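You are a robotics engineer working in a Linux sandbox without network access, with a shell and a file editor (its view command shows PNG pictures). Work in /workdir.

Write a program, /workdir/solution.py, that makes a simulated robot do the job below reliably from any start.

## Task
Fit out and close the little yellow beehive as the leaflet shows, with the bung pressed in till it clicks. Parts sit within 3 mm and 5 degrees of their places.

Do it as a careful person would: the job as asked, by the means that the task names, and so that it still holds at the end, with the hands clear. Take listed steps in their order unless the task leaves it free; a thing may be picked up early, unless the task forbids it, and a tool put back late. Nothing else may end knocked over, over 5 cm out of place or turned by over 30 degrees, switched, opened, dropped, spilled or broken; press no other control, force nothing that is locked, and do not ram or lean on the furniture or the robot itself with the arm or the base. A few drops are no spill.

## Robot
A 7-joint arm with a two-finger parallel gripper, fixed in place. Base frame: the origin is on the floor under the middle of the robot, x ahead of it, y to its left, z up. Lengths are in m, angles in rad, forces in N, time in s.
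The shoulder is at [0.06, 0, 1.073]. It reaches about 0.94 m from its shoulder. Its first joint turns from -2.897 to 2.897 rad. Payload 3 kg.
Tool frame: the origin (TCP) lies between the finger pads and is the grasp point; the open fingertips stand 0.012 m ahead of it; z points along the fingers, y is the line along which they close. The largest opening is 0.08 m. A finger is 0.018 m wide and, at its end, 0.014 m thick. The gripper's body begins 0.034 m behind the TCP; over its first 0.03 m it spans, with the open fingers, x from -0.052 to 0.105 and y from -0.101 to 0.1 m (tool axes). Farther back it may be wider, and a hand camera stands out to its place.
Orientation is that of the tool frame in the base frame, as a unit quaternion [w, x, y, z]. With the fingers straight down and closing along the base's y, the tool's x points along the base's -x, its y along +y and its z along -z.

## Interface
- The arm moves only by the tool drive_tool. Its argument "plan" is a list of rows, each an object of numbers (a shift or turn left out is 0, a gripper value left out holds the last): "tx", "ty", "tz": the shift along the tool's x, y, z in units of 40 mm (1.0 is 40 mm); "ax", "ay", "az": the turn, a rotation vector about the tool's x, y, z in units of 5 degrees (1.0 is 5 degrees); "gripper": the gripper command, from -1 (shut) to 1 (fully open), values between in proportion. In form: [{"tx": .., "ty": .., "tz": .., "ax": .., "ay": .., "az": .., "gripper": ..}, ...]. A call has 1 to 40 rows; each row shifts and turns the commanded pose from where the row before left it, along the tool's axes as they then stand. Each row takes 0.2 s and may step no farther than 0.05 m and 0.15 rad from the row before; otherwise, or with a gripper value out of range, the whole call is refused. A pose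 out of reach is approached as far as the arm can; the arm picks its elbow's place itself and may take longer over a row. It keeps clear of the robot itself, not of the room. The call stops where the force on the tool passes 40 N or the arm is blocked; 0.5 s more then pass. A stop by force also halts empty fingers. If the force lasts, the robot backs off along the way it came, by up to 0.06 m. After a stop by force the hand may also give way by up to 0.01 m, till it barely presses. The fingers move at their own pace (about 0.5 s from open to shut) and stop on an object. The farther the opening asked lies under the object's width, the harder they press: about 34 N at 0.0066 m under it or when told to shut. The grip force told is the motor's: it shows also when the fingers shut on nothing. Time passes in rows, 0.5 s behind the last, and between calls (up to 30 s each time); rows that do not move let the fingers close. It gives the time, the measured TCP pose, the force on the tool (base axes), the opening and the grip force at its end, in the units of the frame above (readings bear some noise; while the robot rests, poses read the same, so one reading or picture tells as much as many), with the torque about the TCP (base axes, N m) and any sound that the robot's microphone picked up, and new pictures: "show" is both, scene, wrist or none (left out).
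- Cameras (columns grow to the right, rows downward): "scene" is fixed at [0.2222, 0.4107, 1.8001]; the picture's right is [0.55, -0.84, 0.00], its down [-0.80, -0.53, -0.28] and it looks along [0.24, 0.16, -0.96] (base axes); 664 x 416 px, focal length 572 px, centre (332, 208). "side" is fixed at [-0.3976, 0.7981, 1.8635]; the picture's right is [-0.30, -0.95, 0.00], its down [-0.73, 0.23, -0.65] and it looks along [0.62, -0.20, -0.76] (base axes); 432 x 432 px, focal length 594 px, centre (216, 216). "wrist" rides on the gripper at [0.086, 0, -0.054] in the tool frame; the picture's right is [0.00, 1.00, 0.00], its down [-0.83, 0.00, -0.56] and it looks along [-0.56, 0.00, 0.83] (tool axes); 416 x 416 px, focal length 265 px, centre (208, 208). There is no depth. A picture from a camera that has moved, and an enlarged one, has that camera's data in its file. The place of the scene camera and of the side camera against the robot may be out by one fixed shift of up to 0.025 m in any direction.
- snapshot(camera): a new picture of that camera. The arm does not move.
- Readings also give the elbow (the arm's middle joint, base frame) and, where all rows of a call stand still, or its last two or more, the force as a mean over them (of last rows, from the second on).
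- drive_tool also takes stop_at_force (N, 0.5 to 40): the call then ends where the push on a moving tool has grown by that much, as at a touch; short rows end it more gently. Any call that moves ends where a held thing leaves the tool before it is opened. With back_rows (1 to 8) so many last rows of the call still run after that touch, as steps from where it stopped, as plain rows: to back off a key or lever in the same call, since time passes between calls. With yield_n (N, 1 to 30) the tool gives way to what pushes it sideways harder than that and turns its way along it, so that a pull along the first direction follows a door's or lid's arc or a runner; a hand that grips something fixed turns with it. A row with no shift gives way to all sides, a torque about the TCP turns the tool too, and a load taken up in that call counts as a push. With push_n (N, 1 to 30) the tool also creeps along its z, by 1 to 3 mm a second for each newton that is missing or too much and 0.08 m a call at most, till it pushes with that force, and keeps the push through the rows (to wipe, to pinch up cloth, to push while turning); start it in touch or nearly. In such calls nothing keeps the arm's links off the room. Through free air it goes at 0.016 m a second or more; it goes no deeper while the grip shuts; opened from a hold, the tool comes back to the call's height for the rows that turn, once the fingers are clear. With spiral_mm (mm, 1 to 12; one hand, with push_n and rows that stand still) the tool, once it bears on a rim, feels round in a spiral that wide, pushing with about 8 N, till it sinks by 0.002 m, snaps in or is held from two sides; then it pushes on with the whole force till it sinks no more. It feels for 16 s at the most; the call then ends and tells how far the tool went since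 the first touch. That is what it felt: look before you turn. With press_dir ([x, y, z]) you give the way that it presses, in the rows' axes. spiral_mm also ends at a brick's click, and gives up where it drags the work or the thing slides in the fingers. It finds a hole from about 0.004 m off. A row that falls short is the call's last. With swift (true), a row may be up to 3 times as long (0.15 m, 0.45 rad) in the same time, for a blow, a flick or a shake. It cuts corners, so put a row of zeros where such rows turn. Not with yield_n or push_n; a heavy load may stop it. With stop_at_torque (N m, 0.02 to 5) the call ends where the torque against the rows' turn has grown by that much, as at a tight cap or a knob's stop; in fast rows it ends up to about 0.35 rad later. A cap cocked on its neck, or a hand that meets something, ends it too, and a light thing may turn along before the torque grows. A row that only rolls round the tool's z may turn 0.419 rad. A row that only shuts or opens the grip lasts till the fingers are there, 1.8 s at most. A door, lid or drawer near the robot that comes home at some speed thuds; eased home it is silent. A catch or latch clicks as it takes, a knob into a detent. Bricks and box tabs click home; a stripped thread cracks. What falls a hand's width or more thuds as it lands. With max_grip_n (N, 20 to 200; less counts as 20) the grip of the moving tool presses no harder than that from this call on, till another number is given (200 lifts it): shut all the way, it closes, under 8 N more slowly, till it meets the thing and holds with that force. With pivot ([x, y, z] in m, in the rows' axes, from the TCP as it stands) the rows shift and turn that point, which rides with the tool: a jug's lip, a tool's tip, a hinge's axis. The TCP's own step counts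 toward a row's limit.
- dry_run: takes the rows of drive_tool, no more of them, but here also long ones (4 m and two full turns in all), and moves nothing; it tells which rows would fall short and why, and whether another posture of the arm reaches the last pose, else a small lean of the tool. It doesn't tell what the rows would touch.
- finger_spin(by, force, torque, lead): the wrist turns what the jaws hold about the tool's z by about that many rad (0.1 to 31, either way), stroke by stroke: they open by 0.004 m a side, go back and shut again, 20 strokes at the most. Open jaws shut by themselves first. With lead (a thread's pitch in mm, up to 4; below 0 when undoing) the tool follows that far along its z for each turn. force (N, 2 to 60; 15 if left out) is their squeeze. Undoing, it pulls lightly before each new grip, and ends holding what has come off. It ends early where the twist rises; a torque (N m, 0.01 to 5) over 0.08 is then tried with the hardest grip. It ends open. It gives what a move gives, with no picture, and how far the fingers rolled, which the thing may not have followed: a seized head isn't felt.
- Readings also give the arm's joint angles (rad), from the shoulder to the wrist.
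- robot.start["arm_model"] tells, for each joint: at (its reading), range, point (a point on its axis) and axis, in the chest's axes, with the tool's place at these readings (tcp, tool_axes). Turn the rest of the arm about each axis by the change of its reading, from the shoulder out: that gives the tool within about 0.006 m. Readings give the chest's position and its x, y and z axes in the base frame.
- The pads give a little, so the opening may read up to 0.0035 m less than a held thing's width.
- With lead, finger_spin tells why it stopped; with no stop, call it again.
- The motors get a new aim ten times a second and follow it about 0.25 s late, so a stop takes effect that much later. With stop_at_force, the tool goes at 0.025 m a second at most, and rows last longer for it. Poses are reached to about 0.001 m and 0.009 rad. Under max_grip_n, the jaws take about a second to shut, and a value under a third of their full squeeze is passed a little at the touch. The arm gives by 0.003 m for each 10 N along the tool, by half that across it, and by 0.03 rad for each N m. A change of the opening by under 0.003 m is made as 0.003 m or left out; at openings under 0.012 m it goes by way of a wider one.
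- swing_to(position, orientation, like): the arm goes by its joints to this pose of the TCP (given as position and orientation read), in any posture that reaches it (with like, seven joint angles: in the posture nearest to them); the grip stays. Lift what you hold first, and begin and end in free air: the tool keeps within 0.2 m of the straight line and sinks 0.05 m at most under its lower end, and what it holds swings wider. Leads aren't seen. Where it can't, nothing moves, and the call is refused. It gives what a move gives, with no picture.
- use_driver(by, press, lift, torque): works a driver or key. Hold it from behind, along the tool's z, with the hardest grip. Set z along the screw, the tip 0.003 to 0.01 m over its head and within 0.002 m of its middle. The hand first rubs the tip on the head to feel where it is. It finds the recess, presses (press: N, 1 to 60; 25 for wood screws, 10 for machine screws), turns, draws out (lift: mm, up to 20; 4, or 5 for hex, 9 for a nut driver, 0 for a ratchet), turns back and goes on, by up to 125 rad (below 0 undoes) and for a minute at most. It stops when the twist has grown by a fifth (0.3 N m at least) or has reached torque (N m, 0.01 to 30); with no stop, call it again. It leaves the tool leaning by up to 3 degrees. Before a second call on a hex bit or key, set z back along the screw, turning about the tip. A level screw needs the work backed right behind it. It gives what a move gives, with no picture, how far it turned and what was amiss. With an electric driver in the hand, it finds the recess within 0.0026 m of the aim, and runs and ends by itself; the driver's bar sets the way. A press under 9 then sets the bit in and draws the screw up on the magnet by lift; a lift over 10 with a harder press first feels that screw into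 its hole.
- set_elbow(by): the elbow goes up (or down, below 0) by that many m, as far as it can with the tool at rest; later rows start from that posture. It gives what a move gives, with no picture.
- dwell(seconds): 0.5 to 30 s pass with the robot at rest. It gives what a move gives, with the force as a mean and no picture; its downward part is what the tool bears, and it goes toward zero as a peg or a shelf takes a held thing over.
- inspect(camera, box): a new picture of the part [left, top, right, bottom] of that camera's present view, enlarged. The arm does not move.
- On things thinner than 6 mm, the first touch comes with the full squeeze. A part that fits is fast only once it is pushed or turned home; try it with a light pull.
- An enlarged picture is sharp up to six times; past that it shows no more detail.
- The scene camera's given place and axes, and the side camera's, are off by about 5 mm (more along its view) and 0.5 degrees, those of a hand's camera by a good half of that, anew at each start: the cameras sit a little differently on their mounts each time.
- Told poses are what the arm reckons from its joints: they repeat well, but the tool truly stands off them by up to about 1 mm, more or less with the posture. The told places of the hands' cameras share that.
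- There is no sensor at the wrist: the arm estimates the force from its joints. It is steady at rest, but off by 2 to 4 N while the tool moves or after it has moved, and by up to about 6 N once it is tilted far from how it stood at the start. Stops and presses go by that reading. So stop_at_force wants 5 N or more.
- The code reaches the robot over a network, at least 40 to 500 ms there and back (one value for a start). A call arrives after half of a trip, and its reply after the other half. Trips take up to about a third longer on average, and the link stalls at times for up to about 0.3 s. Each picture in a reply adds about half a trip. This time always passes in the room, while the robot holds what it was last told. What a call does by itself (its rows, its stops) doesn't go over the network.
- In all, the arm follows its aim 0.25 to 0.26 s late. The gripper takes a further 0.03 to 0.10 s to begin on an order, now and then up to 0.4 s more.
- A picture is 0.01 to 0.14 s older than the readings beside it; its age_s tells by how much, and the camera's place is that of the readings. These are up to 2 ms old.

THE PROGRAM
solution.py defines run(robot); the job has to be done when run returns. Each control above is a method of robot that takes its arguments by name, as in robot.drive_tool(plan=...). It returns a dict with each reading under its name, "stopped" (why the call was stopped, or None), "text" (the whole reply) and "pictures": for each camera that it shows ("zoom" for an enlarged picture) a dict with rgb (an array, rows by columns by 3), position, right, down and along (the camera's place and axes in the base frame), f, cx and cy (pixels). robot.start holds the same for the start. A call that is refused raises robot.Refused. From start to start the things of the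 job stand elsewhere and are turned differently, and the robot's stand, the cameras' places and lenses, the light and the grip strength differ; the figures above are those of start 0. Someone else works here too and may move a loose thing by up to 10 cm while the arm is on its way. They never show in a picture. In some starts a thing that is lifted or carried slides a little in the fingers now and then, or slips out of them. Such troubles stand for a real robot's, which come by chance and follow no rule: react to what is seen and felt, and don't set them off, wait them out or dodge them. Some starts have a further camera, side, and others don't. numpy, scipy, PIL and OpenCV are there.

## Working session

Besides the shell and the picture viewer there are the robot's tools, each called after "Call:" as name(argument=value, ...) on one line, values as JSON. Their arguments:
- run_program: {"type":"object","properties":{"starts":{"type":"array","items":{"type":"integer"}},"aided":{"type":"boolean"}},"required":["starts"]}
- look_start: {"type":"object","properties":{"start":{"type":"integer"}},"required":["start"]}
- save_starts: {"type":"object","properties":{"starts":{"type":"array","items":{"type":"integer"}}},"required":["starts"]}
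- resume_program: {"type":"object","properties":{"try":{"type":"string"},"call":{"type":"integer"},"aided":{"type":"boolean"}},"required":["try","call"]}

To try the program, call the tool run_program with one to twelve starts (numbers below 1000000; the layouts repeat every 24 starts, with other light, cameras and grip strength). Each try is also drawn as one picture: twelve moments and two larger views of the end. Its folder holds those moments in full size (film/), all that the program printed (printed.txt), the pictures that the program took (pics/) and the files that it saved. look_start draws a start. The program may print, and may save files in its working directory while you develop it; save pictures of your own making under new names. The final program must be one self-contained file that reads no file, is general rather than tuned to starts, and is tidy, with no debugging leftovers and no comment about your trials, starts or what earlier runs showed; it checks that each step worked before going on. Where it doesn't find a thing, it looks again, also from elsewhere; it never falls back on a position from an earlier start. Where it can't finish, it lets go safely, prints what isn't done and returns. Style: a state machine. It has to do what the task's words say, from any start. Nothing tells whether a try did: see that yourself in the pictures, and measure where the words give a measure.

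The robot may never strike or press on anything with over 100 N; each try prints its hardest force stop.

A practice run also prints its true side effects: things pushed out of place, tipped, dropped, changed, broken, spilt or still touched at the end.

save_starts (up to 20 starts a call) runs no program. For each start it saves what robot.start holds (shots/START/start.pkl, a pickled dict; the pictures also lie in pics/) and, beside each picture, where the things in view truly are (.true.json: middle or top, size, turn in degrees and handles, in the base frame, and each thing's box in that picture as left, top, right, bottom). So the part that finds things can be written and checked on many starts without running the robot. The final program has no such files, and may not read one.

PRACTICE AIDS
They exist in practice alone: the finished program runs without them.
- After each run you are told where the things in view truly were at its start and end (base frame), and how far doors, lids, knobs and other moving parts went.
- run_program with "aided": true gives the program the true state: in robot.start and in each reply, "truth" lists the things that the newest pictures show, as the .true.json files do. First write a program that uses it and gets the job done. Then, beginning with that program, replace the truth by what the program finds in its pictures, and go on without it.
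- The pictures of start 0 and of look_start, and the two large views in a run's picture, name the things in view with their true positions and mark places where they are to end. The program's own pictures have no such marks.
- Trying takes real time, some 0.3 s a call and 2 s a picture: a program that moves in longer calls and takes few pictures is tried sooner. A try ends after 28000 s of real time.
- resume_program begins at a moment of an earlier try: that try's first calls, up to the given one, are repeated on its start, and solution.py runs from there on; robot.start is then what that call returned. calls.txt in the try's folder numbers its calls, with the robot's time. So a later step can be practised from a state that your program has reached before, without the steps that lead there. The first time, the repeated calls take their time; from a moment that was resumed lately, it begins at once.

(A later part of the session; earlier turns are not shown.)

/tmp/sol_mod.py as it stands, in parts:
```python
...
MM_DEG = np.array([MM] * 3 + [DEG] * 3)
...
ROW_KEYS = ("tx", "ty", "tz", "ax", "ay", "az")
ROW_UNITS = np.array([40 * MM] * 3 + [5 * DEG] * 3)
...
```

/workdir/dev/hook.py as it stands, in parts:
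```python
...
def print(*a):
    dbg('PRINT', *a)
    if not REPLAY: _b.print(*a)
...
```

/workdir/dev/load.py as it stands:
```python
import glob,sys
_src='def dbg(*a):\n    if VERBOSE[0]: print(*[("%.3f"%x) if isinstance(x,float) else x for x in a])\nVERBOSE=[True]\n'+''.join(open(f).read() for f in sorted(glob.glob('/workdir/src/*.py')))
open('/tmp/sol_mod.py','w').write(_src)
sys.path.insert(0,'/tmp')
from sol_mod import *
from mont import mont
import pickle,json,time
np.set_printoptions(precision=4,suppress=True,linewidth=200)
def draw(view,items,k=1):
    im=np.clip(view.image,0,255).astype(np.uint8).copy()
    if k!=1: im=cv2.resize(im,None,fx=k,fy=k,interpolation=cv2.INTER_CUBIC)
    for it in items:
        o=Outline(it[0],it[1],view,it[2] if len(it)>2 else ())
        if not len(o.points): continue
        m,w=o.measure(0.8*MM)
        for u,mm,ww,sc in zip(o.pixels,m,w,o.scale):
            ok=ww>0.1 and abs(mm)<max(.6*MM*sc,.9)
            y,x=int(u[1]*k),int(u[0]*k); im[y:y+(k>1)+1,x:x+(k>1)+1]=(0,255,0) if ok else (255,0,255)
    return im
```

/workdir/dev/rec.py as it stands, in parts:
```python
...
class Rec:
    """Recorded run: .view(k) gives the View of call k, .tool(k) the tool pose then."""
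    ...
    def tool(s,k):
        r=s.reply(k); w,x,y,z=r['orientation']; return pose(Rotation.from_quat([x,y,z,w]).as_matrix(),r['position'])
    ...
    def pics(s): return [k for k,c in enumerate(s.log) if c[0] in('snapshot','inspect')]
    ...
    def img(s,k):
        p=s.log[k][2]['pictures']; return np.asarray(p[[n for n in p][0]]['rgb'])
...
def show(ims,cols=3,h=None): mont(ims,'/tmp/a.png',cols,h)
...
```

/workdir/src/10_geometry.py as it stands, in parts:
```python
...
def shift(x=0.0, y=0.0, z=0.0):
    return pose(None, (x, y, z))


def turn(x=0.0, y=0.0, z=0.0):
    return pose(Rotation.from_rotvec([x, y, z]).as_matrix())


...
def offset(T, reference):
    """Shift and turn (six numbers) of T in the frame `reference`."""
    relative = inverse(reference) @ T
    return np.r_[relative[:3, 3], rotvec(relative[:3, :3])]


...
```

Call:
run_program(starts=[28,32,34,1], aided=true)

```text
start 28: the program ran to its end; ended at 2086 s after 901 calls; force stops 0; side effects: none; picture: runs/020_start28/film.png
truly, at the start (base frame, m): comb frame middle [0.284, 0.565, 0.797], turned 138.0 degrees; comb frame middle [0.249, 0.597, 0.797], turned 138.0 degrees; comb frame middle [0.214, 0.628, 0.797], turned 138.0 degrees; comb frame middle [0.179, 0.66, 0.797], turned 138.0 degrees; queen excluder middle [0.364, 0.73, 0.789], turned 161.0 degrees; bee feeder middle [0.275, 0.828, 0.784], turned -92.0 degrees; entrance block middle [0.499, 0.622, 0.751], turned 148.0 degrees; crown board middle [0.603, 0.25, 0.75], turned 139.0 degrees; hive roof middle [0.727, 0.356, 0.768], turned 130.0 degrees; feed hole bung middle [0.174, 0.771, 0.749], turned -93.0 degrees; beehive leaflet middle [0.259, 0.33, 0.873], turned 135.0 degrees; mating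 hive body middle [0.441, 0.511, 0.79], turned 135.0 degrees; frame holder middle [0.232, 0.613, 0.79], turned 138.0 degrees; excluder holder middle [0.362, 0.73, 0.751], turned 161.0 degrees
truly, at the end (base frame, m): comb frame middle [0.411, 0.515, 0.797], turned 135.0 degrees; comb frame middle [0.436, 0.491, 0.797], turned 135.0 degrees; comb frame middle [0.46, 0.466, 0.797], turned 135.0 degrees; comb frame middle [0.483, 0.442, 0.797], turned 135.0 degrees; queen excluder middle [0.395, 0.531, 0.794], turned 135.0 degrees; bee feeder middle [0.375, 0.551, 0.794], turned -45.0 degrees; entrance block middle [0.5, 0.528, 0.761], turned -45.0 degrees; crown board middle [0.428, 0.499, 0.85], turned 134.0 degrees; hive roof middle [0.689, 0.366, 0.768], turned 130.0 degrees; feed hole bung middle [0.428, 0.499, 0.849], turned -135.0 degrees; grooved post middle [0.773, 0.047, 0.81], turned -135.0 degrees; gauze panel middle [0.921, 0.112, 0.794], turned -135.0 degrees; grooved post middle [0.814, 0.006, 0.81], turned -135.0 degrees; gauze panel middle [0.95, 0.082, 0.794], turned -135.0 degrees; grooved post middle [0.855, -0.035, 0.81], turned 135.0 degrees; post holder middle [0.834, -0.014, 0.75], turned 135.0 degrees
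Not done: roof

start 32: the program ran to its end; ended at 903 s after 496 calls; force stops 0; side effects: none; picture: runs/020_start32/film.png
truly, at the start (base frame, m): comb frame middle [0.664, 0.488, 0.797], turned -45.0 degrees; comb frame middle [0.698, 0.455, 0.797], turned -45.0 degrees; comb frame middle [0.731, 0.422, 0.797], turned -45.0 degrees; comb frame middle [0.764, 0.389, 0.797], turned -45.0 degrees; queen excluder middle [0.556, 0.395, 0.789], turned -53.0 degrees; bee feeder middle [0.822, 0.345, 0.784], turned -18.0 degrees; entrance block middle [0.629, 0.342, 0.751], turned 35.0 degrees; crown board middle [0.35, 0.795, 0.75], turned -45.0 degrees; hive roof middle [0.214, 0.711, 0.768], turned -49.0 degrees; feed hole bung middle [0.567, 0.271, 0.749], turned -107.0 degrees
truly, at the end (base frame, m): comb frame middle [0.435, 0.619, 0.797], turned -45.0 degrees; comb frame middle [0.459, 0.595, 0.797], turned -45.0 degrees; comb frame middle [0.484, 0.571, 0.797], turned -45.0 degrees; comb frame middle [0.508, 0.547, 0.797], turned -45.0 degrees; queen excluder middle [0.524, 0.53, 0.794], turned -45.0 degrees; bee feeder middle [0.543, 0.511, 0.794], turned -45.0 degrees; entrance block middle [0.419, 0.531, 0.761], turned -45.0 degrees; crown board middle [0.493, 0.562, 0.85], turned -45.0 degrees; hive roof middle [0.494, 0.562, 0.858], turned -45.0 degrees; feed hole bung middle [0.493, 0.562, 0.849], turned -106.0 degrees; mating hive body middle [0.479, 0.549, 0.79], turned -45.0 degrees; excluder holder middle [0.557, 0.393, 0.751], turned -53.0 degrees; beehive leaflet middle [0.66, 0.731, 0.873], turned -45.0 degrees; frame holder middle [0.714, 0.438, 0.79], turned -45.0 degrees

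start 34: the program ran to its end; ended at 681 s after 276 calls; force stops 1, the hardest at 44 N; side effects: none; picture: runs/020_start34/film.png
truly, at the start (base frame, m): comb frame middle [0.346, 0.5, 0.797], turned 135.0 degrees; comb frame middle [0.313, 0.533, 0.797], turned 135.0 degrees; comb frame middle [0.28, 0.567, 0.797], turned 135.0 degrees; comb frame middle [0.247, 0.6, 0.797], turned 135.0 degrees; queen excluder middle [0.453, 0.602, 0.789], turned 134.0 degrees; bee feeder middle [0.593, 0.595, 0.784], turned -138.0 degrees; entrance block middle [0.367, 0.635, 0.751], turned -153.0 degrees; crown board middle [0.674, 0.072, 0.75], turned -93.0 degrees; hive roof middle [0.787, 0.296, 0.768], turned 130.0 degrees; feed hole bung middle [0.403, 0.736, 0.749], turned -108.0 degrees; beehive leaflet middle [0.298, 0.297, 0.873], turned 136.0 degrees; mating hive body middle [0.511, 0.441, 0.79], turned 135.0 degrees
truly, at the end (base frame, m): comb frame middle [0.38, 0.494, 0.782], turned 135.0 degrees; comb frame middle [0.313, 0.534, 0.797], turned 135.0 degrees; comb frame middle [0.279, 0.567, 0.797], turned 135.0 degrees; comb frame middle [0.246, 0.6, 0.797], turned 135.0 degrees; queen excluder middle [0.465, 0.46, 0.794], turned 135.0 degrees; bee feeder middle [0.447, 0.479, 0.794], turned 135.0 degrees; entrance block middle [0.367, 0.635, 0.751], turned -153.0 degrees; crown board middle [0.674, 0.072, 0.75], turned -93.0 degrees; hive roof middle [0.787, 0.296, 0.768], turned 130.0 degrees; feed hole bung middle [0.403, 0.736, 0.749], turned -108.0 degrees; beehive leaflet middle [0.318, 0.297, 0.873], turned 140.0 degrees; frame holder middle [0.296, 0.551, 0.79], turned 135.0 degrees; mating hive body middle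 [0.511, 0.441, 0.79], turned 135.0 degrees
Not done: comb frame 1, comb frame 2, comb frame 3, comb frame 4, entrance block, crown board, bung, roof

start 1: the program ran to its end; ended at 880 s after 470 calls; force stops 0; side effects: none; picture: runs/020_start1/film.png
truly, at the start (base frame, m): comb frame middle [0.344, 0.506, 0.797], turned 136.0 degrees; comb frame middle [0.31, 0.539, 0.797], turned 136.0 degrees; comb frame middle [0.276, 0.571, 0.797], turned 136.0 degrees; comb frame middle [0.242, 0.604, 0.797], turned 136.0 degrees; queen excluder middle [0.464, 0.627, 0.789], turned 132.0 degrees; bee feeder middle [0.389, 0.668, 0.784], turned 127.0 degrees; entrance block middle [0.107, 0.577, 0.751], turned 10.0 degrees; crown board middle [0.64, 0.194, 0.75], turned 135.0 degrees; hive roof middle [0.792, 0.261, 0.768], turned 131.0 degrees; feed hole bung middle [0.271, 0.721, 0.749], turned 46.0 degrees; beehive leaflet middle [0.33, 0.259, 0.873], turned 135.0 degrees; mating hive body middle [0.511, 0.441, 0.79], turned 135.0 degrees; frame holder middle [0.293, 0.555, 0.79], turned 136.0 degrees; excluder holder middle [0.462, 0.629, 0.751], turned 132.0 degrees
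truly, at the end (base frame, m): comb frame middle [0.483, 0.444, 0.797], turned 135.0 degrees; comb frame middle [0.507, 0.42, 0.797], turned 135.0 degrees; comb frame middle [0.531, 0.396, 0.797], turned 135.0 degrees; comb frame middle [0.555, 0.372, 0.797], turned 135.0 degrees; queen excluder middle [0.467, 0.461, 0.794], turned 135.0 degrees; bee feeder middle [0.447, 0.48, 0.794], turned 135.0 degrees; entrance block middle [0.571, 0.458, 0.761], turned -45.0 degrees; crown board middle [0.498, 0.427, 0.85], turned 135.0 degrees; hive roof middle [0.499, 0.426, 0.858], turned 135.0 degrees; feed hole bung middle [0.498, 0.427, 0.849], turned 47.0 degrees; beehive leaflet middle [0.33, 0.259, 0.873], turned 135.0 degrees; mating hive body middle [0.511, 0.441, 0.79], turned 135.0 degrees; frame holder middle [0.293, 0.555, 0.79], turned 136.0 degrees; excluder holder middle [0.462, 0.628, 0.751], turned 132.0 degrees
```

```bash
cd /workdir/dev; python ev.py 020 | cut -c1-400; grep -n "plan\|roof" ../runs/020_start28/log.txt | grep -v STATE | cut -c1-150 | sed -n 8,45p
```

```text
020_start1 471 OK  1.3 0.4 0.3 0.3 0.3 0.3 0.7 1.3 1.3 2.4 INSERT FAILED@321 HELD1@454
020_start28 902 BAD 0.3 1.3 1.4 1.2 0.3 0.9 0.7 1.0 1.0 306.9/5 INSERT FAILED@373 INSERT FAILED@389 INSERT FAILED@405 INSERT FAILED@412 SLIPPED@484 FOUND!@501 SEARCH@512 FOUND!@527 SLIPPED@602 FOUND!@618 FOUND!@628 FOUND!@638 SEARCH@638 SEARCH@652 FOUND!@666 SEARCH@677 SEARCH@690 FOUND!@705 SEARCH@716 SEARCH@729 FOUND!@744 SEARCH@755 SEARCH@768 FOUND!@782 SEARCH@793 SEARCH@806 FOUND!@821 SEA
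020_start32 497 OK  0.8 1.0 1.1 1.1 0.8 0.7 0.3 1.3 1.3 2.3 HELD1@482
020_start34 277 BAD 1.1 1.0 115.3 147.6 180.6 213.9 269.9/72 409.6/48 337.3 330.2/5 HELD1@47 REVIEW excluder holder@65 thud@132 SLIPPED@132 FOUND!@147 FOUND!@158 FOUND!@172 SEARCH@172 FOUND!@186 FOUND!@194 FOUND!@201 SEARCH@201 FOUND!@214 FOUND!@220 FOUND!@226 SEARCH@226 FOUND!@240 SEARCH@250 FOUND!@264 BLOCKED@274 SEARCH@275 PRINT@275
190:[253] plan 1.845 [-0.  -0.4 90.6] tilt 4 entry [ 0. -0.  0. -0. -0.  0.] drop 0.014
222:[297] plan 0.894 [-0.  -2.8 22.1] tilt 8 entry [-0.  0.  0. -0.  0.  0.] drop 0.000 STAGING [-151. -126.   -0.    0.   -0.   90.] lean 0.000
242:[343] plan 2.992 [ -0.  -10.1  27.4] tilt 20 entry [ 0.  0.  0.  0. -0.  0.] drop 0.000
300:[434] plan 0.597 [49.  -0.8 20.1] tilt 8 entry [-0.  0.  0. -0.  0.  0.] drop 0.000
323:[469] plan 2.282 [ 0.8  0.  21.1] tilt -8 entry [ 0.  0.  0.  0. -0. -0.] drop 0.000
345:[508] plan 3.071 [ 2.4  0.  22.6] tilt 3 entry [ 0. -0.  0. -0.  0. -0.] drop 0.000
359:[534] plan 2.039 [-0.4  0.  20.6] tilt 4 entry [ 0.  0. -0. -0. -0. -0.] drop 0.000
386:[576] == GLANCE roof
388:[582] == CHOOSE roof
389:[582] plan 0.286 [-0.8  0.  51.1] tilt 8 entry [0. 0. 0. 0. 0. 0.] drop 0.000
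390:[582] == LOCATE roof
392:[586] follow roof 0.975 [-0.1  0.6 -0.4  0.  -0.  -0. ] seen 0.741
393:[586] == GRASP roof
394:[588] follow roof 0.885 [ 1.1  0.4  0.6 -0.   0.   0.1] seen 0.582
397:[600] == CARRY roof
401:[602] == SLIPPED roof
402:[603] == RECOVER roof
415:[638] == SEARCH roof
416:[641] find roof True 0.909
417:[641] == GLANCE roof
422:[647] == CHOOSE roof
423:[647] plan 0.294 [-0.8  0.  51.1] tilt 8 entry [0. 0. 0. 0. 0. 0.] drop 0.000
424:[647] == LOCATE roof
427:[652] follow roof 0.488 [ 1.5 -2.  -0.   0.  -0.   0.2] seen 0.073
428:[652] == SEARCH roof
429:[652] == RECOVER roof
434:[666] == GLANCE roof
439:[673] == CHOOSE roof
440:[673] plan 0.294 [-0.8  0.  51.1] tilt 8 entry [0. 0. 0. 0. 0. 0.] drop 0.000
441:[673] == LOCATE roof
444:[677] follow roof 0.488 [-0.7 -1.  -0.   0.   0.   0.7] seen 0.073
445:[677] == SEARCH roof
446:[680] find roof True 0.760
447:[680] == GLANCE roof
452:[686] == CHOOSE roof
453:[686] plan 0.295 [-0.8  0.  51.1] tilt 8 entry [0. 0. 0. 0. 0. 0.] drop 0.000
454:[686] == LOCATE roof
457:[690] follow roof 0.488 [ 0.5 -4.  -0.  -0.  -0.   0.1] seen 0.073
```

```bash
cd /workdir/dev; ./rng 020_start34 100 280 150 | head -70
```

```text
[101] follow hive body 0.955 [0 -0.1 0.4 0 0 0.1] seen 0.479
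[101] CHECK feeder 0.546 [-0.5 0.2 0 0 0 0.1] rival 0.508 [-0.7 0.4 0.3 0.2 0.1 0.1]
[103] follow hive body 0.958 [ 0.1 0.3 0 0 0 0 ] seen 0.554
[103] CHECK feeder 0.582 [-0.5 0.1 -0.1 0.1 0 0.1] rival 0.600 [-0.7 0.3 -0.7 0.2 0.4 0.1]
[105] follow hive body 0.867 [-0.3 -0.3 -0.5 0 0.1 0 ] seen 0.693
[105] CHECK feeder 0.610 [-0.4 0.4 -0.2 0 0.1 -0.1] rival 0.568 [-0.6 0 -0.2 -0.4 0.3 -0.1]
[105] == GLANCE comb frame 1
[112] == CHOOSE comb frame 1
[112] plan 1.201 [0 -0.4 84.6] tilt 4 entry [ 0 0 0 0 0 0.] drop 0.014
[114] find bung False 0.560
[116] follow frame holder 0.872 [ 1.9 0.2 0.5 0 0 0.1] seen 0.673
[116] follow comb frame 1 1.000 [ 1.2 0 0. 0 -1.1 0 ] seen 0.640
[118] follow frame holder 0.889 [ 0.3 -0.2 0.4 0 0. 0 ] seen 0.479
[118] follow comb frame 1 1.000 [-1.2 0 0 0 0.9 0 ] seen 0.640
[129] shut 15.400 [-0.57 -0.16 0.54 -0.05 0.14 0.09] [-1.7 2.3 -1.2]
[132] STOP stopped in row 9: the held thing left the tool; the commanded pose is now the measured one [0.3939, 0.4953, 0.9436] [-0.4, -0.9, 0.2]
[132] SOUND heard thud
[132] SLIPPED [123. 25. 119.]
[132] == SLIPPED comb frame 1
[133] == RECOVER comb frame 1
[142] follow hive body 0.985 [-0.4 -0.2 0.3 -0.1 0 0 ] seen 0.430
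[145] follow hive body 0.948 [-0.1 -0.4 -0.7 0 0. 0 ] seen 0.672
[147] follow hive body 1.000 [ 0.7 0.2 -0.5 0 0. 0 ] seen 0.216
[147] FOUND! 0.366 0.599 [116.2 56.5 64.5 -0.2 72.3 0.2] middle [0.3488 0.4963 0.8176] lean 72.371
[158] FOUND! 0.195 0.000 [192.6 283.1 160.5 -97.6 107.5 53.5] middle [0.1451 0.3366 0.8725] lean 132.551
[172] FOUND! 0.250 -0.006 [ 17.4 425.2 35.5 16.1 84.5 -108.1] middle [0.2064 0.1719 0.7895] lean 71.109
[172] == SEARCH comb frame 1
[172] == RECOVER comb frame 1
[186] FOUND! 0.000 0.060 [ 156.4 48.5 102.9 -173. -8. 33.8] middle [0.3644 0.4898 0.8046] lean 157.627
[194] FOUND! 0.172 -0.068 [143.9 -97.9 101. -25.9 -51.8 4.4] middle [0.4793 0.5639 0.8638] lean 57.889
[201] FOUND! 0.177 0.004 [126.9 -34.9 99.2 11.4 37.2 -9.8] middle [0.424 0.5647 0.8724] lean 38.842
[201] == SEARCH comb frame 1
[201] == RECOVER comb frame 1
[214] FOUND! 0.000 0.063 [143.9 31.3 88.3 179. 9.8 -14.9] middle [0.3807 0.5011 0.7874] lean 170.467
[220] FOUND! 0.332 0.004 [ 124.6 -81.6 118. -32.5 -101.2 -124.9] middle [0.4361 0.5467 0.8659] lean 79.839
[226] follow hive body 0.968 [-1.4 -3.4 0 0 0 0.1] seen 0.207
[226] FOUND! 0.373 0.003 [ 92.8 -24.3 107.6 -36.1 20.8 -46.8] middle [0.4239 0.5133 0.88 ] lean 40.498
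[226] == SEARCH comb frame 1
[226] == RECOVER comb frame 1
[240] FOUND! 1.000 0.029 [153.1 60.8 8. 1.4 8.9 -2.4] middle [0.3443 0.4965 0.7899] lean 8.984
[240] == GLANCE comb frame 1
[244] find hive body False 0.560
[246] find hive body False 0.560
[246] find frame holder False 0.560
[246] find excluder holder False 0.560
[246] find entrance block False 0.560
[246] find bung False 0.560
[246] == CHOOSE comb frame 1
[246] plan 2.476 [0 -0.4 90.6] tilt 3 entry [ 0 0 0 0 0 0.] drop 0.008
[248] find hive body False 0.560
[248] find frame holder False 0.560
[248] find excluder holder False 0.560
[248] find entrance block False 0.560
[248] find bung False 0.560
[250] follow comb frame 1 0.000 [ 0 0. 0 0 0 0.] seen 0.000
[250] == SEARCH comb frame 1
[250] == RECOVER comb frame 1
[264] FOUND! 0.548 -0.055 [149.5 63.6 5.6 -6.1 6.6 6.4] middle [0.3422 0.4866 0.7875] lean 8.976
[274] STOP stopped in row 1: the force on the tool passed its limit at 44 N (the readings are from after the stop); the commanded pose is now the meas
[274] BLOCKED
[274] == BACK_OFF comb frame 1
[275] == GLANCE comb frame 1
[275] == SEARCH comb frame 1
[275] == GIVE_UP comb frame 1
[275] PRINT Not done: comb frame 1, comb frame 2, comb frame 3, comb frame 4, entrance block, crown board, bung, roof
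[275] == FINISH comb frame 1
[276] cpu 134.317
```

```bash
cd /workdir/dev; python - <<'E'
from rec import *
r=Rec('020_start34'); ks=[k for k in r.pics() if 105<k<148]; print(ks)
ks=[k for k in r.pics() if 105<k<113]+[k for k in r.pics() if 132<k<148]+[244,250]
print(ks)
show([r.img(k) for k in ks],3,416)
E
```

```text
[110, 112, 114, 116, 118, 137, 140, 142, 145, 147]
[110, 112, 137, 140, 142, 145, 147, 244, 250]
```

View /tmp/a.png

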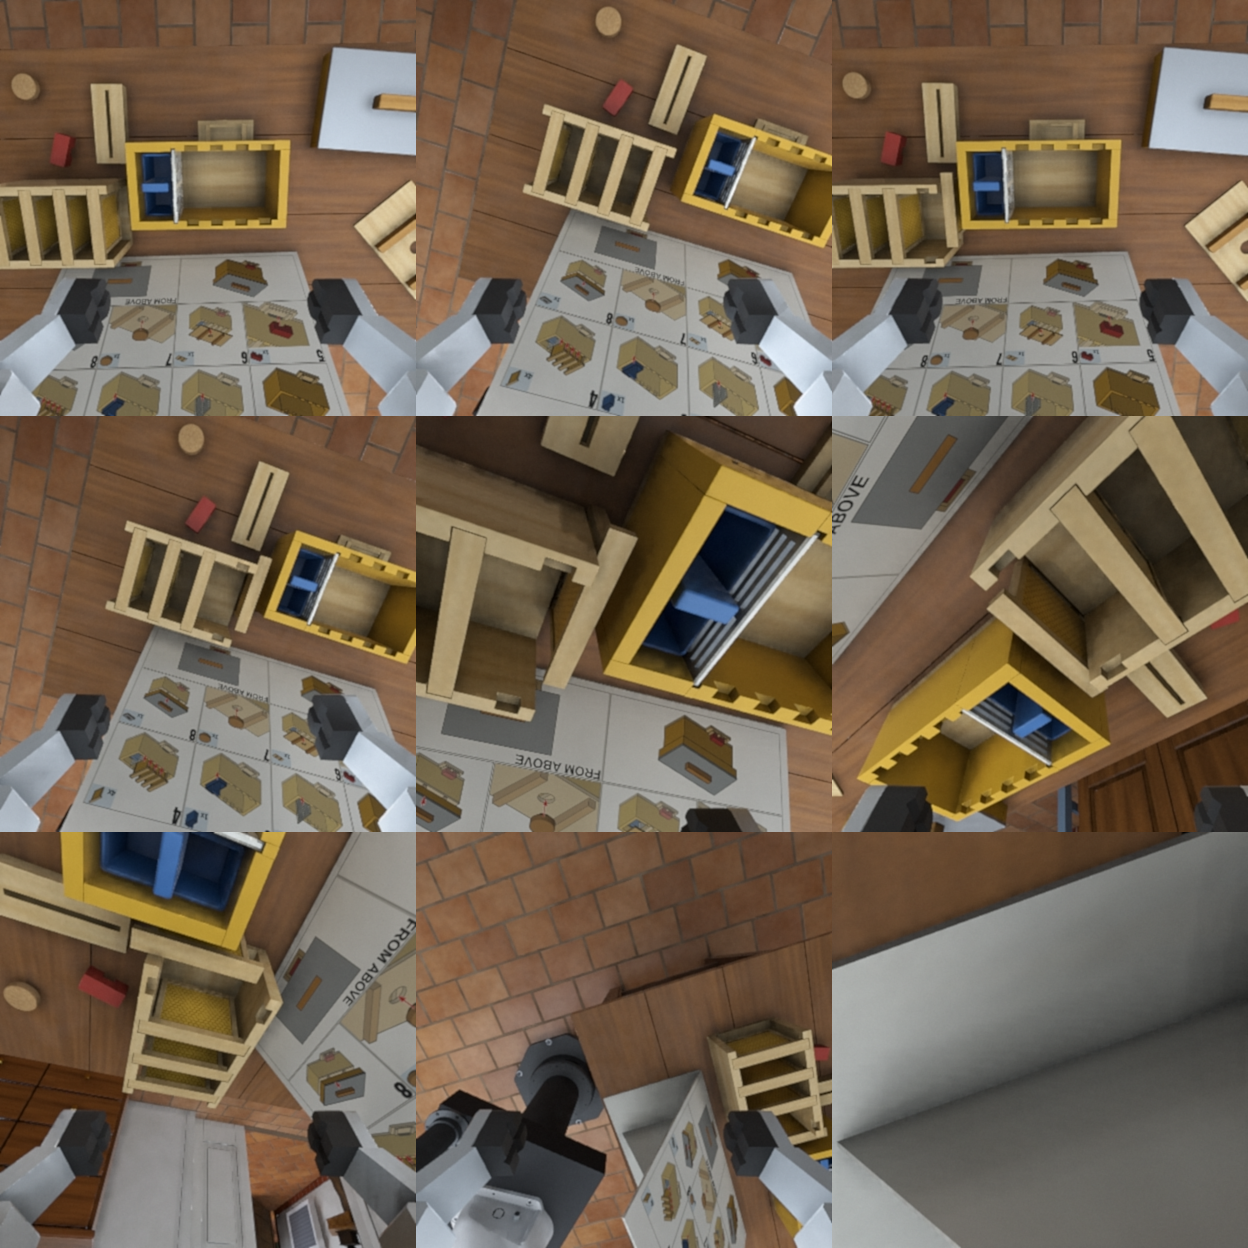

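```bash
cd /workdir/dev; python - <<'E'
from rec import *
r=Rec('020_start34')
A=r.tool(0)
for k,(n,kw,rep) in enumerate(r.log):
    if n=='drive_tool':
        for row in kw['plan']:
            d=np.array([row.get(x,0) for x in ROW_KEYS])*ROW_UNITS; A=A@shift(*d[:3])@turn(*d[3:])
        e=offset(r.tool(k),A)/MM_DEG
        if rep.get('stopped'): A=r.tool(k)
        if np.abs(e).max()>3 and k>132: print(k,len(kw['plan']),np.round(e),rep.get('stopped'),np.round(rep['joint angles'],2))
    elif n=='set_elbow': print(k,n,np.round(offset(r.tool(k),A)/MM_DEG),rep['text'][:200])
print(r.log[243][2]['text'])
for k in (238,239,241,242,243): print(k,r.log[k][0],np.round(r.tool(k)[:3,3],3),np.round(r.tool(k)[:3,2],2))
import re
for m in list(re.finditer(r'\[(\d+)\] STATE (.*)',r.txt))[-3:]: print(m[1],[(n,np.round(np.array(T)[:,3],3).tolist()) for n,h,T in eval(m[2])[:5] if T])
E
```

```text
156 set_elbow [ 1. -0. -0.  0. -0.  0.] clock: 324.0
position: [0.1519, 0.3312, 1.0399]
orientation: [-0.031, 0.687, 0.726, 0.029]
force: [1.8, 1.4, -0.6]
ft_torque: [0.02, 0.1, 0.03]
width: 0.0801
gripper_force: 0.0
joint angles: [1.422, -
160 40 [-31.  -9.  -8.  -0.   1. -22.] None [ 1.68 -1.72 -1.04  3.03 -0.97  1.64 -0.94]
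161 set_elbow [-32.  -9.  -8.  -0.   1. -22.] clock: 345.9
position: [0.2141, 0.1736, 0.9928]
orientation: [-0.05, 0.951, -0.298, -0.063]
force: [-0.5, 2.4, -2.6]
ft_torque: [-0.07, 0.02, 0.04]
width: 0.0801
gripper_force: 0.1
joint angles: [1.67
162 2 [-36. -11. -31.  -0.   1. -22.] None [ 1.68 -1.72 -1.08  3.03 -1.    1.64 -0.94]
164 2 [-36.  -9. -32.  -0.   1. -22.] None [ 1.66 -1.62 -0.92  3.   -0.83  1.58 -0.99]
165 30 [ -49.   -0.  -40.  -19.   -1. -129.] None [ 1.7  -1.72 -1.    3.03 -0.96  1.65 -0.71]
166 set_elbow [ -49.   -0.  -40.  -19.   -1. -129.] clock: 350.6
position: [0.2097, 0.1755, 0.9976]
orientation: [-0.044, 0.917, -0.393, -0.052]
force: [0.2, 0.4, -0.1]
ft_torque: [0.11, -0.02, -0.08]
width: 0.0801
gripper_force: 0.1
joint angles: [1.7
168 40 [  18.  -27.  -28.    6.   -4. -100.] None [ 2.04 -1.73 -1.02  2.95 -1.02  1.8  -3.64]
169 11 [ 29. -22. -28.   5.  -3. -73.] None [ 2.05 -1.72 -1.02  2.95 -1.02  1.8  -3.65]
170 set_elbow [ 28. -22. -28.   5.  -3. -73.] clock: 359.9
position: [0.1943, 0.2012, 0.9975]
orientation: [-0.017, 0.368, 0.93, -0.001]
force: [2.1, 1.9, -0.8]
ft_torque: [0.04, 0.2, 0.07]
width: 0.0801
gripper_force: 0.0
joint angles: [2.046, -
171 1 [ 28. -22. -28.   5.  -4. -73.] None [ 2.03 -1.72 -1.07  2.97 -1.07  1.79 -3.65]
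173 9 [ 34. -29. -27.   5.  -4. -73.] None [ 2.28 -1.52 -0.65  2.61 -0.68  1.93 -3.57]
174 24 [-213. -420.  -93.   25.   -3.  -69.] None [ 2.86 -0.42 -1.17  2.19 -0.35  0.84 -3.35]
175 1 [-214. -420.  -93.   25.   -3.  -69.] None [ 2.86 -0.42 -1.17  2.19 -0.35  0.84 -3.34]
177 14 [-247. -331. -111.   26.   -4.  -68.] None [ 2.73 -0.7  -0.75  2.51 -0.42  0.9  -3.26]
178 set_elbow [-247. -331. -111.   26.   -3.  -69.] clock: 384.1
position: [-0.1014, 0.4124, 1.1247]
orientation: [-0.154, 0.366, 0.916, 0.052]
force: [-1.7, 2.3, -0.1]
ft_torque: [0.03, -0.21, -0.11]
width: 0.0801
gripper_force: 0.1
joint angles: [2.3
179 1 [-247. -331. -111.   26.   -3.  -69.] None [ 2.38 -0.56 -0.45  2.52 -0.12  0.84 -3.5 ]
181 17 [-405. -235.   64.  -15.   -2.  -72.] None [ 2.37  0.12 -0.53  2.17  0.05  1.1  -3.19]
183 24 [-223.  351.   29.  -15.    3.  -72.] None [ 2.36 -0.09 -0.63  2.41  0.13  0.88 -1.78]
185 37 [ 334. -269.  -69.   -9.   -1.  -73.] None [ 2.13 -0.16 -0.17  2.53 -0.28  0.78  1.34]
187 40 [-489.  336.   83.  -14.    4.  -73.] None [ 1.89  0.4  -0.12  1.77  0.17  1.12 -2.05]
188 8 [-563.  223.  100.  -16.    1.  -72.] None [ 1.87  0.42 -0.11  1.65  0.18  1.24 -2.26]
190 40 [ 526. -272.  -89.   -9.   -2.  -73.] None [ 2.43  0.25 -0.51  1.97 -0.05  0.94  1.1 ]
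191 3 [ 514. -293.  -91.   -9.   -1.  -73.] None [ 2.44  0.25 -0.51  1.97 -0.06  0.94  1.15]
193 24 [230. 513. -43. -11.   4. -73.] None [ 2.14  0.15 -0.33  2.09  0.17  0.83 -0.69]
195 5 [255. 429. -51. -11.   4. -73.] None [ 2.15 -0.11 -0.27  2.27  0.05  0.88 -0.55]
197 24 [ 432. -319.  -81.   -9.   -1.  -73.] None [ 2.08 -0.01 -0.05  2.14 -0.2   1.02  1.3 ]
199 40 [-473.  268.   79.  -16.    2.  -72.] None [ 1.84  0.17 -0.02  1.89  0.14  1.24 -2.15]
200 3 [-483.  250.   81.  -16.    1.  -72.] None [ 1.84  0.17 -0.02  1.89  0.14  1.24 -2.19]
202 4 [-486.  247.   82.  -16.    1.  -72.] None [ 1.82  0.14  0.    1.74  0.13  1.41 -2.16]
203 26 [-214. -420.  -95.   25.   -3.  -70.] None [ 2.06 -0.17 -0.45  2.2   0.09  0.81 -3.65]
204 1 [-214. -420.  -95.   25.   -3.  -69.] None [ 2.06 -0.17 -0.45  2.2   0.09  0.81 -3.65]
206 14 [-247. -331. -111.   26.   -4.  -69.] None [ 2.25 -0.54 -0.32  2.52 -0.02  0.84 -3.57]
207 1 [-247. -331. -111.   26.   -4.  -69.] None [ 2.25 -0.54 -0.32  2.52 -0.02  0.84 -3.57]
209 17 [-421. -253.   68.  -15.   -2.  -72.] None [ 2.22  0.19 -0.37  2.12  0.06  1.08 -3.2 ]
211 24 [-241.  366.   33.  -15.    3.  -72.] None [ 2.13  0.02 -0.39  2.36  0.21  0.86 -1.84]
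213 37 [ 358. -275.  -73.   -9.   -2.  -73.] None [ 2.02 -0.07 -0.06  2.48 -0.26  0.74  1.33]
215 4 [ 438. -300.  -83.   -9.   -1.  -73.] None [ 2.01  0.02 -0.02  2.17 -0.2   0.97  1.28]
217 24 [234. 435. -48. -11.   4. -73.] None [ 1.9  -0.07 -0.07  2.29  0.09  0.84 -0.61]
219 24 [-488.  228.   82.  -16.    2.  -72.] None [ 1.91  0.2  -0.12  1.9   0.15  1.21 -2.24]
221 31 [386. 234. -77. -10.   2. -73.] None [ 1.95 -0.2  -0.1   2.38 -0.05  0.86  0.01]
223 24 [-290.  383.   44.  -15.    3.  -72.] None [ 1.92  0.   -0.2   2.1   0.16  1.12 -1.78]
225 30 [-250. -476.   40.  -14.   -3.  -72.] None [ 2.01  0.17 -0.12  1.87 -0.08  1.31 -3.61]
227 4 [-248. -481.   40.  -14.   -4.  -72.] None [ 1.99  0.15 -0.09  1.72 -0.08  1.49 -3.62]
228 17 [-215. -420.  -96.   25.   -3.  -69.] None [ 2.06 -0.17 -0.45  2.19  0.08  0.81 -3.64]
229 1 [-215. -420.  -96.   25.   -3.  -70.] None [ 2.06 -0.17 -0.45  2.19  0.08  0.81 -3.64]
231 14 [-248. -332. -113.   26.   -3.  -69.] None [ 2.24 -0.54 -0.31  2.53 -0.01  0.84 -3.57]
232 1 [-248. -332. -113.   26.   -3.  -69.] None [ 2.24 -0.54 -0.31  2.53 -0.01  0.84 -3.57]
234 28 [-435.  210.   69.  -16.    2.  -72.] None [ 2.11  0.14 -0.35  2.15  0.19  1.03 -2.31]
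236 37 [449. -41. -88.  -9.   1. -73.] None [ 2.24 -0.12 -0.32  2.5  -0.22  0.67  0.74]
238 40 [-480. -183.   19.  -10.    6.  -73.] None [ 2.2   0.15 -0.28  2.13 -0.07  1.03 -2.92]
239 14 [-268. -449.   41.  -14.   -4.  -72.] None [ 2.17  0.2  -0.26  2.05 -0.05  1.11 -3.59]
241 1 [-268. -449.   41.  -14.   -4.  -72.] None [ 2.17  0.2  -0.26  2.05 -0.05  1.11 -3.59]
242 8 [-263. -458.   41.  -15.   -3.  -73.] None [ 2.12  0.09 -0.2   1.79 -0.08  1.47 -3.6 ]
243 18 [-215. -420.  -96.   25.   -3.  -69.] None [ 2.07 -0.17 -0.46  2.2   0.08  0.8  -3.64]
245 14 [-244. -325. -111.   26.   -3.  -69.] None [ 2.23 -0.56 -0.31  2.54 -0.01  0.85 -3.58]
247 11 [-374. -219.  -64.    1.    9.  -73.] None [ 2.09 -0.04 -0.13  2.57 -0.28  0.64 -3.  ]
249 1 [-374. -219.  -64.    1.    9.  -73.] None [ 2.09 -0.04 -0.13  2.57 -0.28  0.64 -3.  ]
251 11 [-372. -231.  -65.    1.    9.  -73.] None [ 2.12 -0.31 -0.12  2.26 -0.21  1.2  -3.09]
252 13 [-215. -420.  -96.   25.   -3.  -69.] None [ 2.09 -0.17 -0.48  2.2   0.07  0.81 -3.64]
253 1 [-215. -421.  -96.   25.   -3.  -69.] None [ 2.09 -0.17 -0.48  2.2   0.08  0.81 -3.64]
255 14 [-244. -325. -111.   26.   -3.  -69.] None [ 2.26 -0.57 -0.34  2.54 -0.04  0.85 -3.57]
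256 1 [-244. -325. -111.   26.   -3.  -69.] None [ 2.26 -0.57 -0.34  2.54 -0.04  0.85 -3.57]
258 11 [-274. -400.   41.  -14.   -3.  -72.] None [ 2.26  0.12 -0.33  2.22 -0.06  1.03 -3.56]
260 40 [210. 338. -51. -11.   3. -73.] None [ 2.15 -0.22 -0.33  2.65  0.    0.61 -0.61]
261 3 [222. 329. -51. -11.   4. -73.] None [ 2.14 -0.22 -0.32  2.65  0.01  0.61 -0.58]
263 26 [-305.  299. -123.   22.    1.  -70.] None [ 2.67 -0.18 -0.62  2.57 -0.65  0.77 -1.42]
265 36 [-247.   26.   14.  -13.    4.  -73.] None [ 2.05 -0.6  -1.14  2.49 -0.49  1.07 -1.64]
266 set_elbow [-247.   26.   14.  -13.    4.  -73.] clock: 660.6
position: [0.32, 0.3264, 1.0028]
orientation: [0.013, 0.991, -0.114, -0.067]
force: [0.3, 2.2, -2.3]
ft_torque: [-0.08, 0.1, 0.0]
width: 0.0801
gripper_force: 0.1
joint angles: [1.162, -0
268 24 [ 32. 188. -35.  -9.   1. -73.] None [ 0.87 -0.59  0.08  2.76  0.08  0.83 -0.45]
269 2 [ 30. 186. -36.  -9.   1. -73.] None [ 0.87 -0.53  0.08  2.82  0.08  0.72 -0.46]
271 2 [ 32. 188. -35.  -9.   1. -73.] None [ 0.87 -0.59  0.08  2.76  0.08  0.83 -0.45]
272 39 [ -13. -177.  -42.   23.   -1.  -70.] None [ 1.44 -0.79 -0.64  2.91 -0.54  0.67 -3.2 ]
273 set_elbow [ -12. -177.  -41.   22.   -1.  -70.] clock: 678.0
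position: [0.2751, 0.2902, 1.0204]
orientation: [-0.085, 0.773, 0.615, 0.131]
force: [-2.1, 4.2, 8.4]
ft_torque: [0.32, 0.29, -0.15]
width: 0.0801
gripper_force: 0.1
joint angles: [1.07, 
274 1 [  -6. -177.  -55.   24.   -1.  -70.] stopped in row 1: the force on the tool passed its limit at 44 N (the readings are from after the stop); the commanded pose is now the measured one [ 1.11 -0.69 -0.25  2.93 -0.04  0.59 -3.56]
clock: 598.5
position: [0.0313, 0.5549, 1.1231]
orientation: [-0.137, 0.511, 0.845, 0.083]
force: [-1.0, 1.3, -0.3]
ft_torque: [-0.02, -0.24, -0.08]
width: 0.0801
gripper_force: 0.0
joint angles: [2.07, -0.173, -0.459, 2.201, 0.082, 0.805, -3.639]
elbow: [0.0829, 0.0339, 1.3968]
joints allow a turn about the tool's z of: [5.76, 0.0]
chest position: [0.0, -0.0, 1.0729]
chest axes: [[1.0, 0.0, 0.0], [0.0, 1.0, 0.0], [0.0, 0.0, 1.0]]
238 drive_tool [-0.107  0.499  0.969] [ 0.15 -0.12 -0.98]
239 drive_tool [-0.11   0.507  0.968] [ 0.16 -0.17 -0.97]
241 drive_tool [-0.11   0.507  0.968] [ 0.16 -0.17 -0.97]
242 drive_tool [-0.115  0.515  1.121] [ 0.16 -0.16 -0.97]
243 drive_tool [0.031 0.555 1.123] [-0.15  0.28 -0.95]
65 [('table', [0.499, 0.426, 0.739]), ('hive body', [0.499, 0.426, 0.74]), ('leaflet', [0.361, 0.366, 0.739]), ('queen excluder', [0.465, 0.457, 0.75]), ('comb frame 1', [0.348, 0.498, 0.755])]
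112 [('table', [0.499, 0.426, 0.739]), ('hive body', [0.499, 0.426, 0.74]), ('leaflet', [0.361, 0.366, 0.739]), ('queen excluder', [0.466, 0.458, 0.75]), ('comb frame 1', [0.348, 0.498, 0.755])]
246 [('table', [0.499, 0.426, 0.739]), ('hive body', [0.499, 0.426, 0.741]), ('leaflet', [0.361, 0.366, 0.739]), ('queen excluder', [0.466, 0.458, 0.75]), ('comb frame 1', [0.348, 0.491, 0.748])]
```

```bash
cd /workdir/dev; python - <<'E'
from rec import *
r=Rec('020_start34')
for k in (160,165,168,174): print(k,[ (x,r.log[k][2][x]) for x in r.log[k][2] if x not in ('text','truth','pictures','chest axes','chest position','joint angles','force','ft_torque','elbow','orientation')]); print(r.log[k][2]['text'][-420:]); print()
print(r.log[0][2]['arm_model']['range'])
E
```

```text
160 [('stopped', None), ('clock', 345.1), ('position', [0.2142, 0.1735, 0.9929]), ('width', 0.0801), ('gripper_force', 0.0), ('out of reach, approached as far as the arm can', 'row 31 (row 31: joint 2, 4 at its end (1 is at the shoulder); short by 0.006 m and 0.07 rad)'), ("joints allow a turn about the tool's z of", [1.047, 0.0])]
801
gripper_force: 0.0
joint angles: [1.677, -1.719, -1.038, 3.028, -0.967, 1.642, -0.941]
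elbow: [0.1649, -0.3089, 1.0671]
out of reach, approached as far as the arm can: row 31 (row 31: joint 2, 4 at its end (1 is at the shoulder); short by 0.006 m and 0.07 rad)
joints allow a turn about the tool's z of: [1.047, 0.0]
chest position: [0.0, -0.0, 1.0729]
chest axes: [[1.0, 0.0, 0.0], [0.0, 1.0, 0.0], [0.0, 0.0, 1.0]]

165 [('stopped', None), ('clock', 349.7), ('position', [0.2098, 0.1755, 0.9977]), ('width', 0.0801), ('gripper_force', 0.2), ('out of reach, approached as far as the arm can', 'row 7 (row 7: joint 2, 4 at its end (1 is at the shoulder); short by 0.012 m and 0.07 rad)'), ("joints allow a turn about the tool's z of", [0.698, 0.0])]
801
gripper_force: 0.2
joint angles: [1.705, -1.719, -1.0, 3.032, -0.958, 1.651, -0.71]
elbow: [0.1721, -0.3071, 1.07]
out of reach, approached as far as the arm can: row 7 (row 7: joint 2, 4 at its end (1 is at the shoulder); short by 0.012 m and 0.07 rad)
joints allow a turn about the tool's z of: [0.698, 0.0]
chest position: [0.0, -0.0, 1.0729]
chest axes: [[1.0, 0.0001, 0.0], [-0.0001, 1.0, 0.0], [0.0, 0.0, 1.0]]

168 [('stopped', None), ('clock', 358.3), ('position', [0.1952, 0.1998, 0.9976]), ('width', 0.0801), ('gripper_force', 0.1), ('out of reach, approached as far as the arm can', 'row 35 (row 35: joint 2, 7 at its end (1 is at the shoulder); short by 0.002 m and 0.052 rad)'), ("joints allow a turn about the tool's z of", [6.109, 0.0])]
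ripper_force: 0.1
joint angles: [2.04, -1.726, -1.019, 2.95, -1.023, 1.805, -3.644]
elbow: [0.267, -0.2529, 1.0671]
out of reach, approached as far as the arm can: row 35 (row 35: joint 2, 7 at its end (1 is at the shoulder); short by 0.002 m and 0.052 rad)
joints allow a turn about the tool's z of: [6.109, 0.0]
chest position: [0.0, -0.0, 1.0729]
chest axes: [[1.0, 0.0001, 0.0], [-0.0001, 1.0, 0.0], [0.0, 0.0, 1.0]]

174 [('stopped', None), ('clock', 377.2), ('position', [0.0328, 0.5569, 1.1209]), ('width', 0.0801), ('gripper_force', 0.0), ("joints allow a turn about the tool's z of", [5.76, -0.175])]

position: [0.0328, 0.5569, 1.1209]
orientation: [-0.137, 0.508, 0.846, 0.083]
force: [1.4, 0.6, 0.5]
ft_torque: [0.06, 0.18, 0.11]
width: 0.0801
gripper_force: 0.0
joint angles: [2.857, -0.415, -1.173, 2.187, -0.349, 0.84, -3.346]
elbow: [0.175, 0.0452, 1.3751]
joints allow a turn about the tool's z of: [5.76, -0.175]
chest position: [0.0, -0.0, 1.0729]
chest axes: [[1.0, 0.0, 0.0], [0.0, 1.0, 0.0], [0.0, 0.0, 1.0]]

[[-2.86234, 2.86234], [-1.72788, 1.72788], [-2.86234, 2.86234], [0.10472, 3.03687], [-2.86234, 2.86234], [-0.57596, 3.12414], [-3.64774, 2.07694]]
```

```bash
cd /workdir/dev; ./rng 020_start28 343 420 130 | grep -v "follow hive" | head -50;  ./rng 020_start28 480 530 150;  ./rng 020_start28 600 670 150; python - <<'E'
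from rec import *
r=Rec('020_start28'); ks=[k for k in r.pics() if 578<k<653 ]; print(ks)
ks=[580,582,586,607,610,613,616,618,652]; ks=[min(r.pics(),key=lambda p:abs(p-k)) for k in ks]; print(ks)
show([r.img(k) for k in ks],3,416)
E
```

```text
[343] == CHOOSE entrance block
[343] plan 2.992 [ 0 -10.1 27.4] tilt 20 entry [ 0 0. 0 0. 0 0.] drop 0.000
[348] follow entrance block 1.000 [-0.6 -0.2 0.1 0 0 0.1] seen 1.000
[350] follow entrance block 1.000 [ 0 0.4 0.2 0 0 0.1] seen 1.000
[361] shut 49.100 [-0.4 -0.46 0.36 0.1 0.3 -0.66] [ 0.2 -1.5 1.5]
[367] held 0.847 [ 0 0.1 -0.1 0.3 -2.5 0 ]
[370] held 0.857 [ 0.3 0.1 -0.3 0.4 -2.3 0 ]
[371] mouth False [-1.7 2.9 91. -0.1 -0.1 0.5]
[371] down False [-1.7 2.9 91. -0.1 -0.1 0.5] [0.7 0.1 2. ]
[373] held 0.832 [ 0.2 0.2 -0.2 0.3 -2.1 -0.1]
[373] INSERT FAILED 90.926
[377] held 0.864 [0 0.1 0.4 0.2 -2. -0.1]
[386] mouth True [ 0.6 -0.1 7.8 0.2 -0.3 0.5]
[387] down False [ 0.2 -0.4 3.9 0.2 -0.3 0.5] [ 1.1 -0.1 1. ]
[389] held 0.000 [0 0.1 0.4 0.2 -2. -0.1]
[389] INSERT FAILED 3.944
[393] held 0.840 [0 0.1 0 0.3 -1.9 -0.1]
[402] mouth True [ 0.9 -0.6 8.4 -0.3 -0.2 0.5]
[403] down False [ 0.8 -0.6 6.7 -0.3 -0.2 0.5] [ 0.6 -0.4 1.2]
[405] held 0.000 [0 0.1 0 0.3 -1.9 -0.1]
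[405] INSERT FAILED 6.742
[409] held 0.775 [ 0 0. 0.2 0.2 -1.9 -0.1]
[410] mouth False [-0.5 1.1 90.3 -0.3 -0.2 0.5]
[410] down False [-0.5 1.1 90.3 -0.3 -0.2 0.5] [0.6 0.7 0.9]
[412] held 0.836 [-0.6 0 -0.3 0.2 0.6 -0.1]
[412] INSERT FAILED 90.990
[416] held 0.834 [-0.4 0.2 -0.6 0 0.8 -0.1]

[482] shut 36.200 [-0.08 0.08 -0.17 -0.36 -0.11 -0.38] [ 1. -2. -0.2]
[484] STOP stopped in row 3: the held thing left the tool; the commanded pose is now the measured one [0.1731, 0.7696, 0.804] [0.2, 0.4, 0.1]
[484] SLIPPED [372. -13. 43.]
[484] == SLIPPED bung
[485] == RECOVER bung
[501] FOUND! 0.570 0.060 [371.7 -8. 4.3 -26. 13.5 -53.3] middle [0.1658 0.7673 0.7514] lean 28.265
[501] == GLANCE bung
[508] == CHOOSE bung
[508] plan 3.071 [ 2.4 0 22.6] tilt 3 entry [ 0 0 0 0 0 -0.] drop 0.000
[510] find excluder holder False 0.560
[512] follow bung 0.296 [ 5.3 -1.6 -3. 0 0 0.1] seen 1.000
[512] == SEARCH bung
[512] == RECOVER bung
[527] FOUND! 0.876 0.129 [ 377. -5.8 -0.4 -0.7 0.5 -124.8] middle [0.1645 0.7689 0.7478] lean 0.598
[527] == GLANCE bung

[602] STOP stopped in row 10: the held thing left the tool; the commanded pose is now the measured one [0.6804, 0.3802, 0.9012] [0.6, -0.2, 0.2]
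[602] SLIPPED [-263. -95. 111.]
[602] == SLIPPED roof
[603] == RECOVER roof
[618] FOUND! 0.404 0.580 [-274.1 -89.4 15.8 3.3 -6.5 174.9] middle [0.6857 0.3708 0.7831] lean 4.648
[628] FOUND! 0.177 0.000 [-69.9 406.1 133.6 -83.6 -42.9 87. ] middle [0.2075 0.1386 0.8753] lean 82.680
[638] FOUND! 0.155 0.000 [-117.7 413. 133.9 -119.4 45.6 -125.2] middle [0.2075 0.1486 0.8713] lean 91.060
[638] == SEARCH roof
[641] find roof True 0.909
[641] == GLANCE roof
[645] find frame holder False 0.560
[645] find excluder holder False 0.560
[647] find crown board False 0.560
[647] == CHOOSE roof
[647] plan 0.294 [-0.8 0 51.1] tilt 8 entry [0. 0 0. 0 0. 0.] drop 0.000
[650] find crown board False 0.560
[652] follow roof 0.488 [ 1.5 -2. 0 0 0 0.2] seen 0.073
[652] == SEARCH roof
[652] == RECOVER roof
[666] FOUND! 0.826 0.592 [-278.1 -90.2 1.1 0.6 -0.3 -4.9] middle [0.6887 0.3665 0.7685] lean 0.542
[666] == GLANCE roof

[580, 582, 584, 586, 588, 607, 610, 613, 615, 618, 622, 625, 628, 631, 634, 638, 641, 645, 647, 650, 652]
[580, 582, 586, 607, 610, 613, 615, 618, 652]
```

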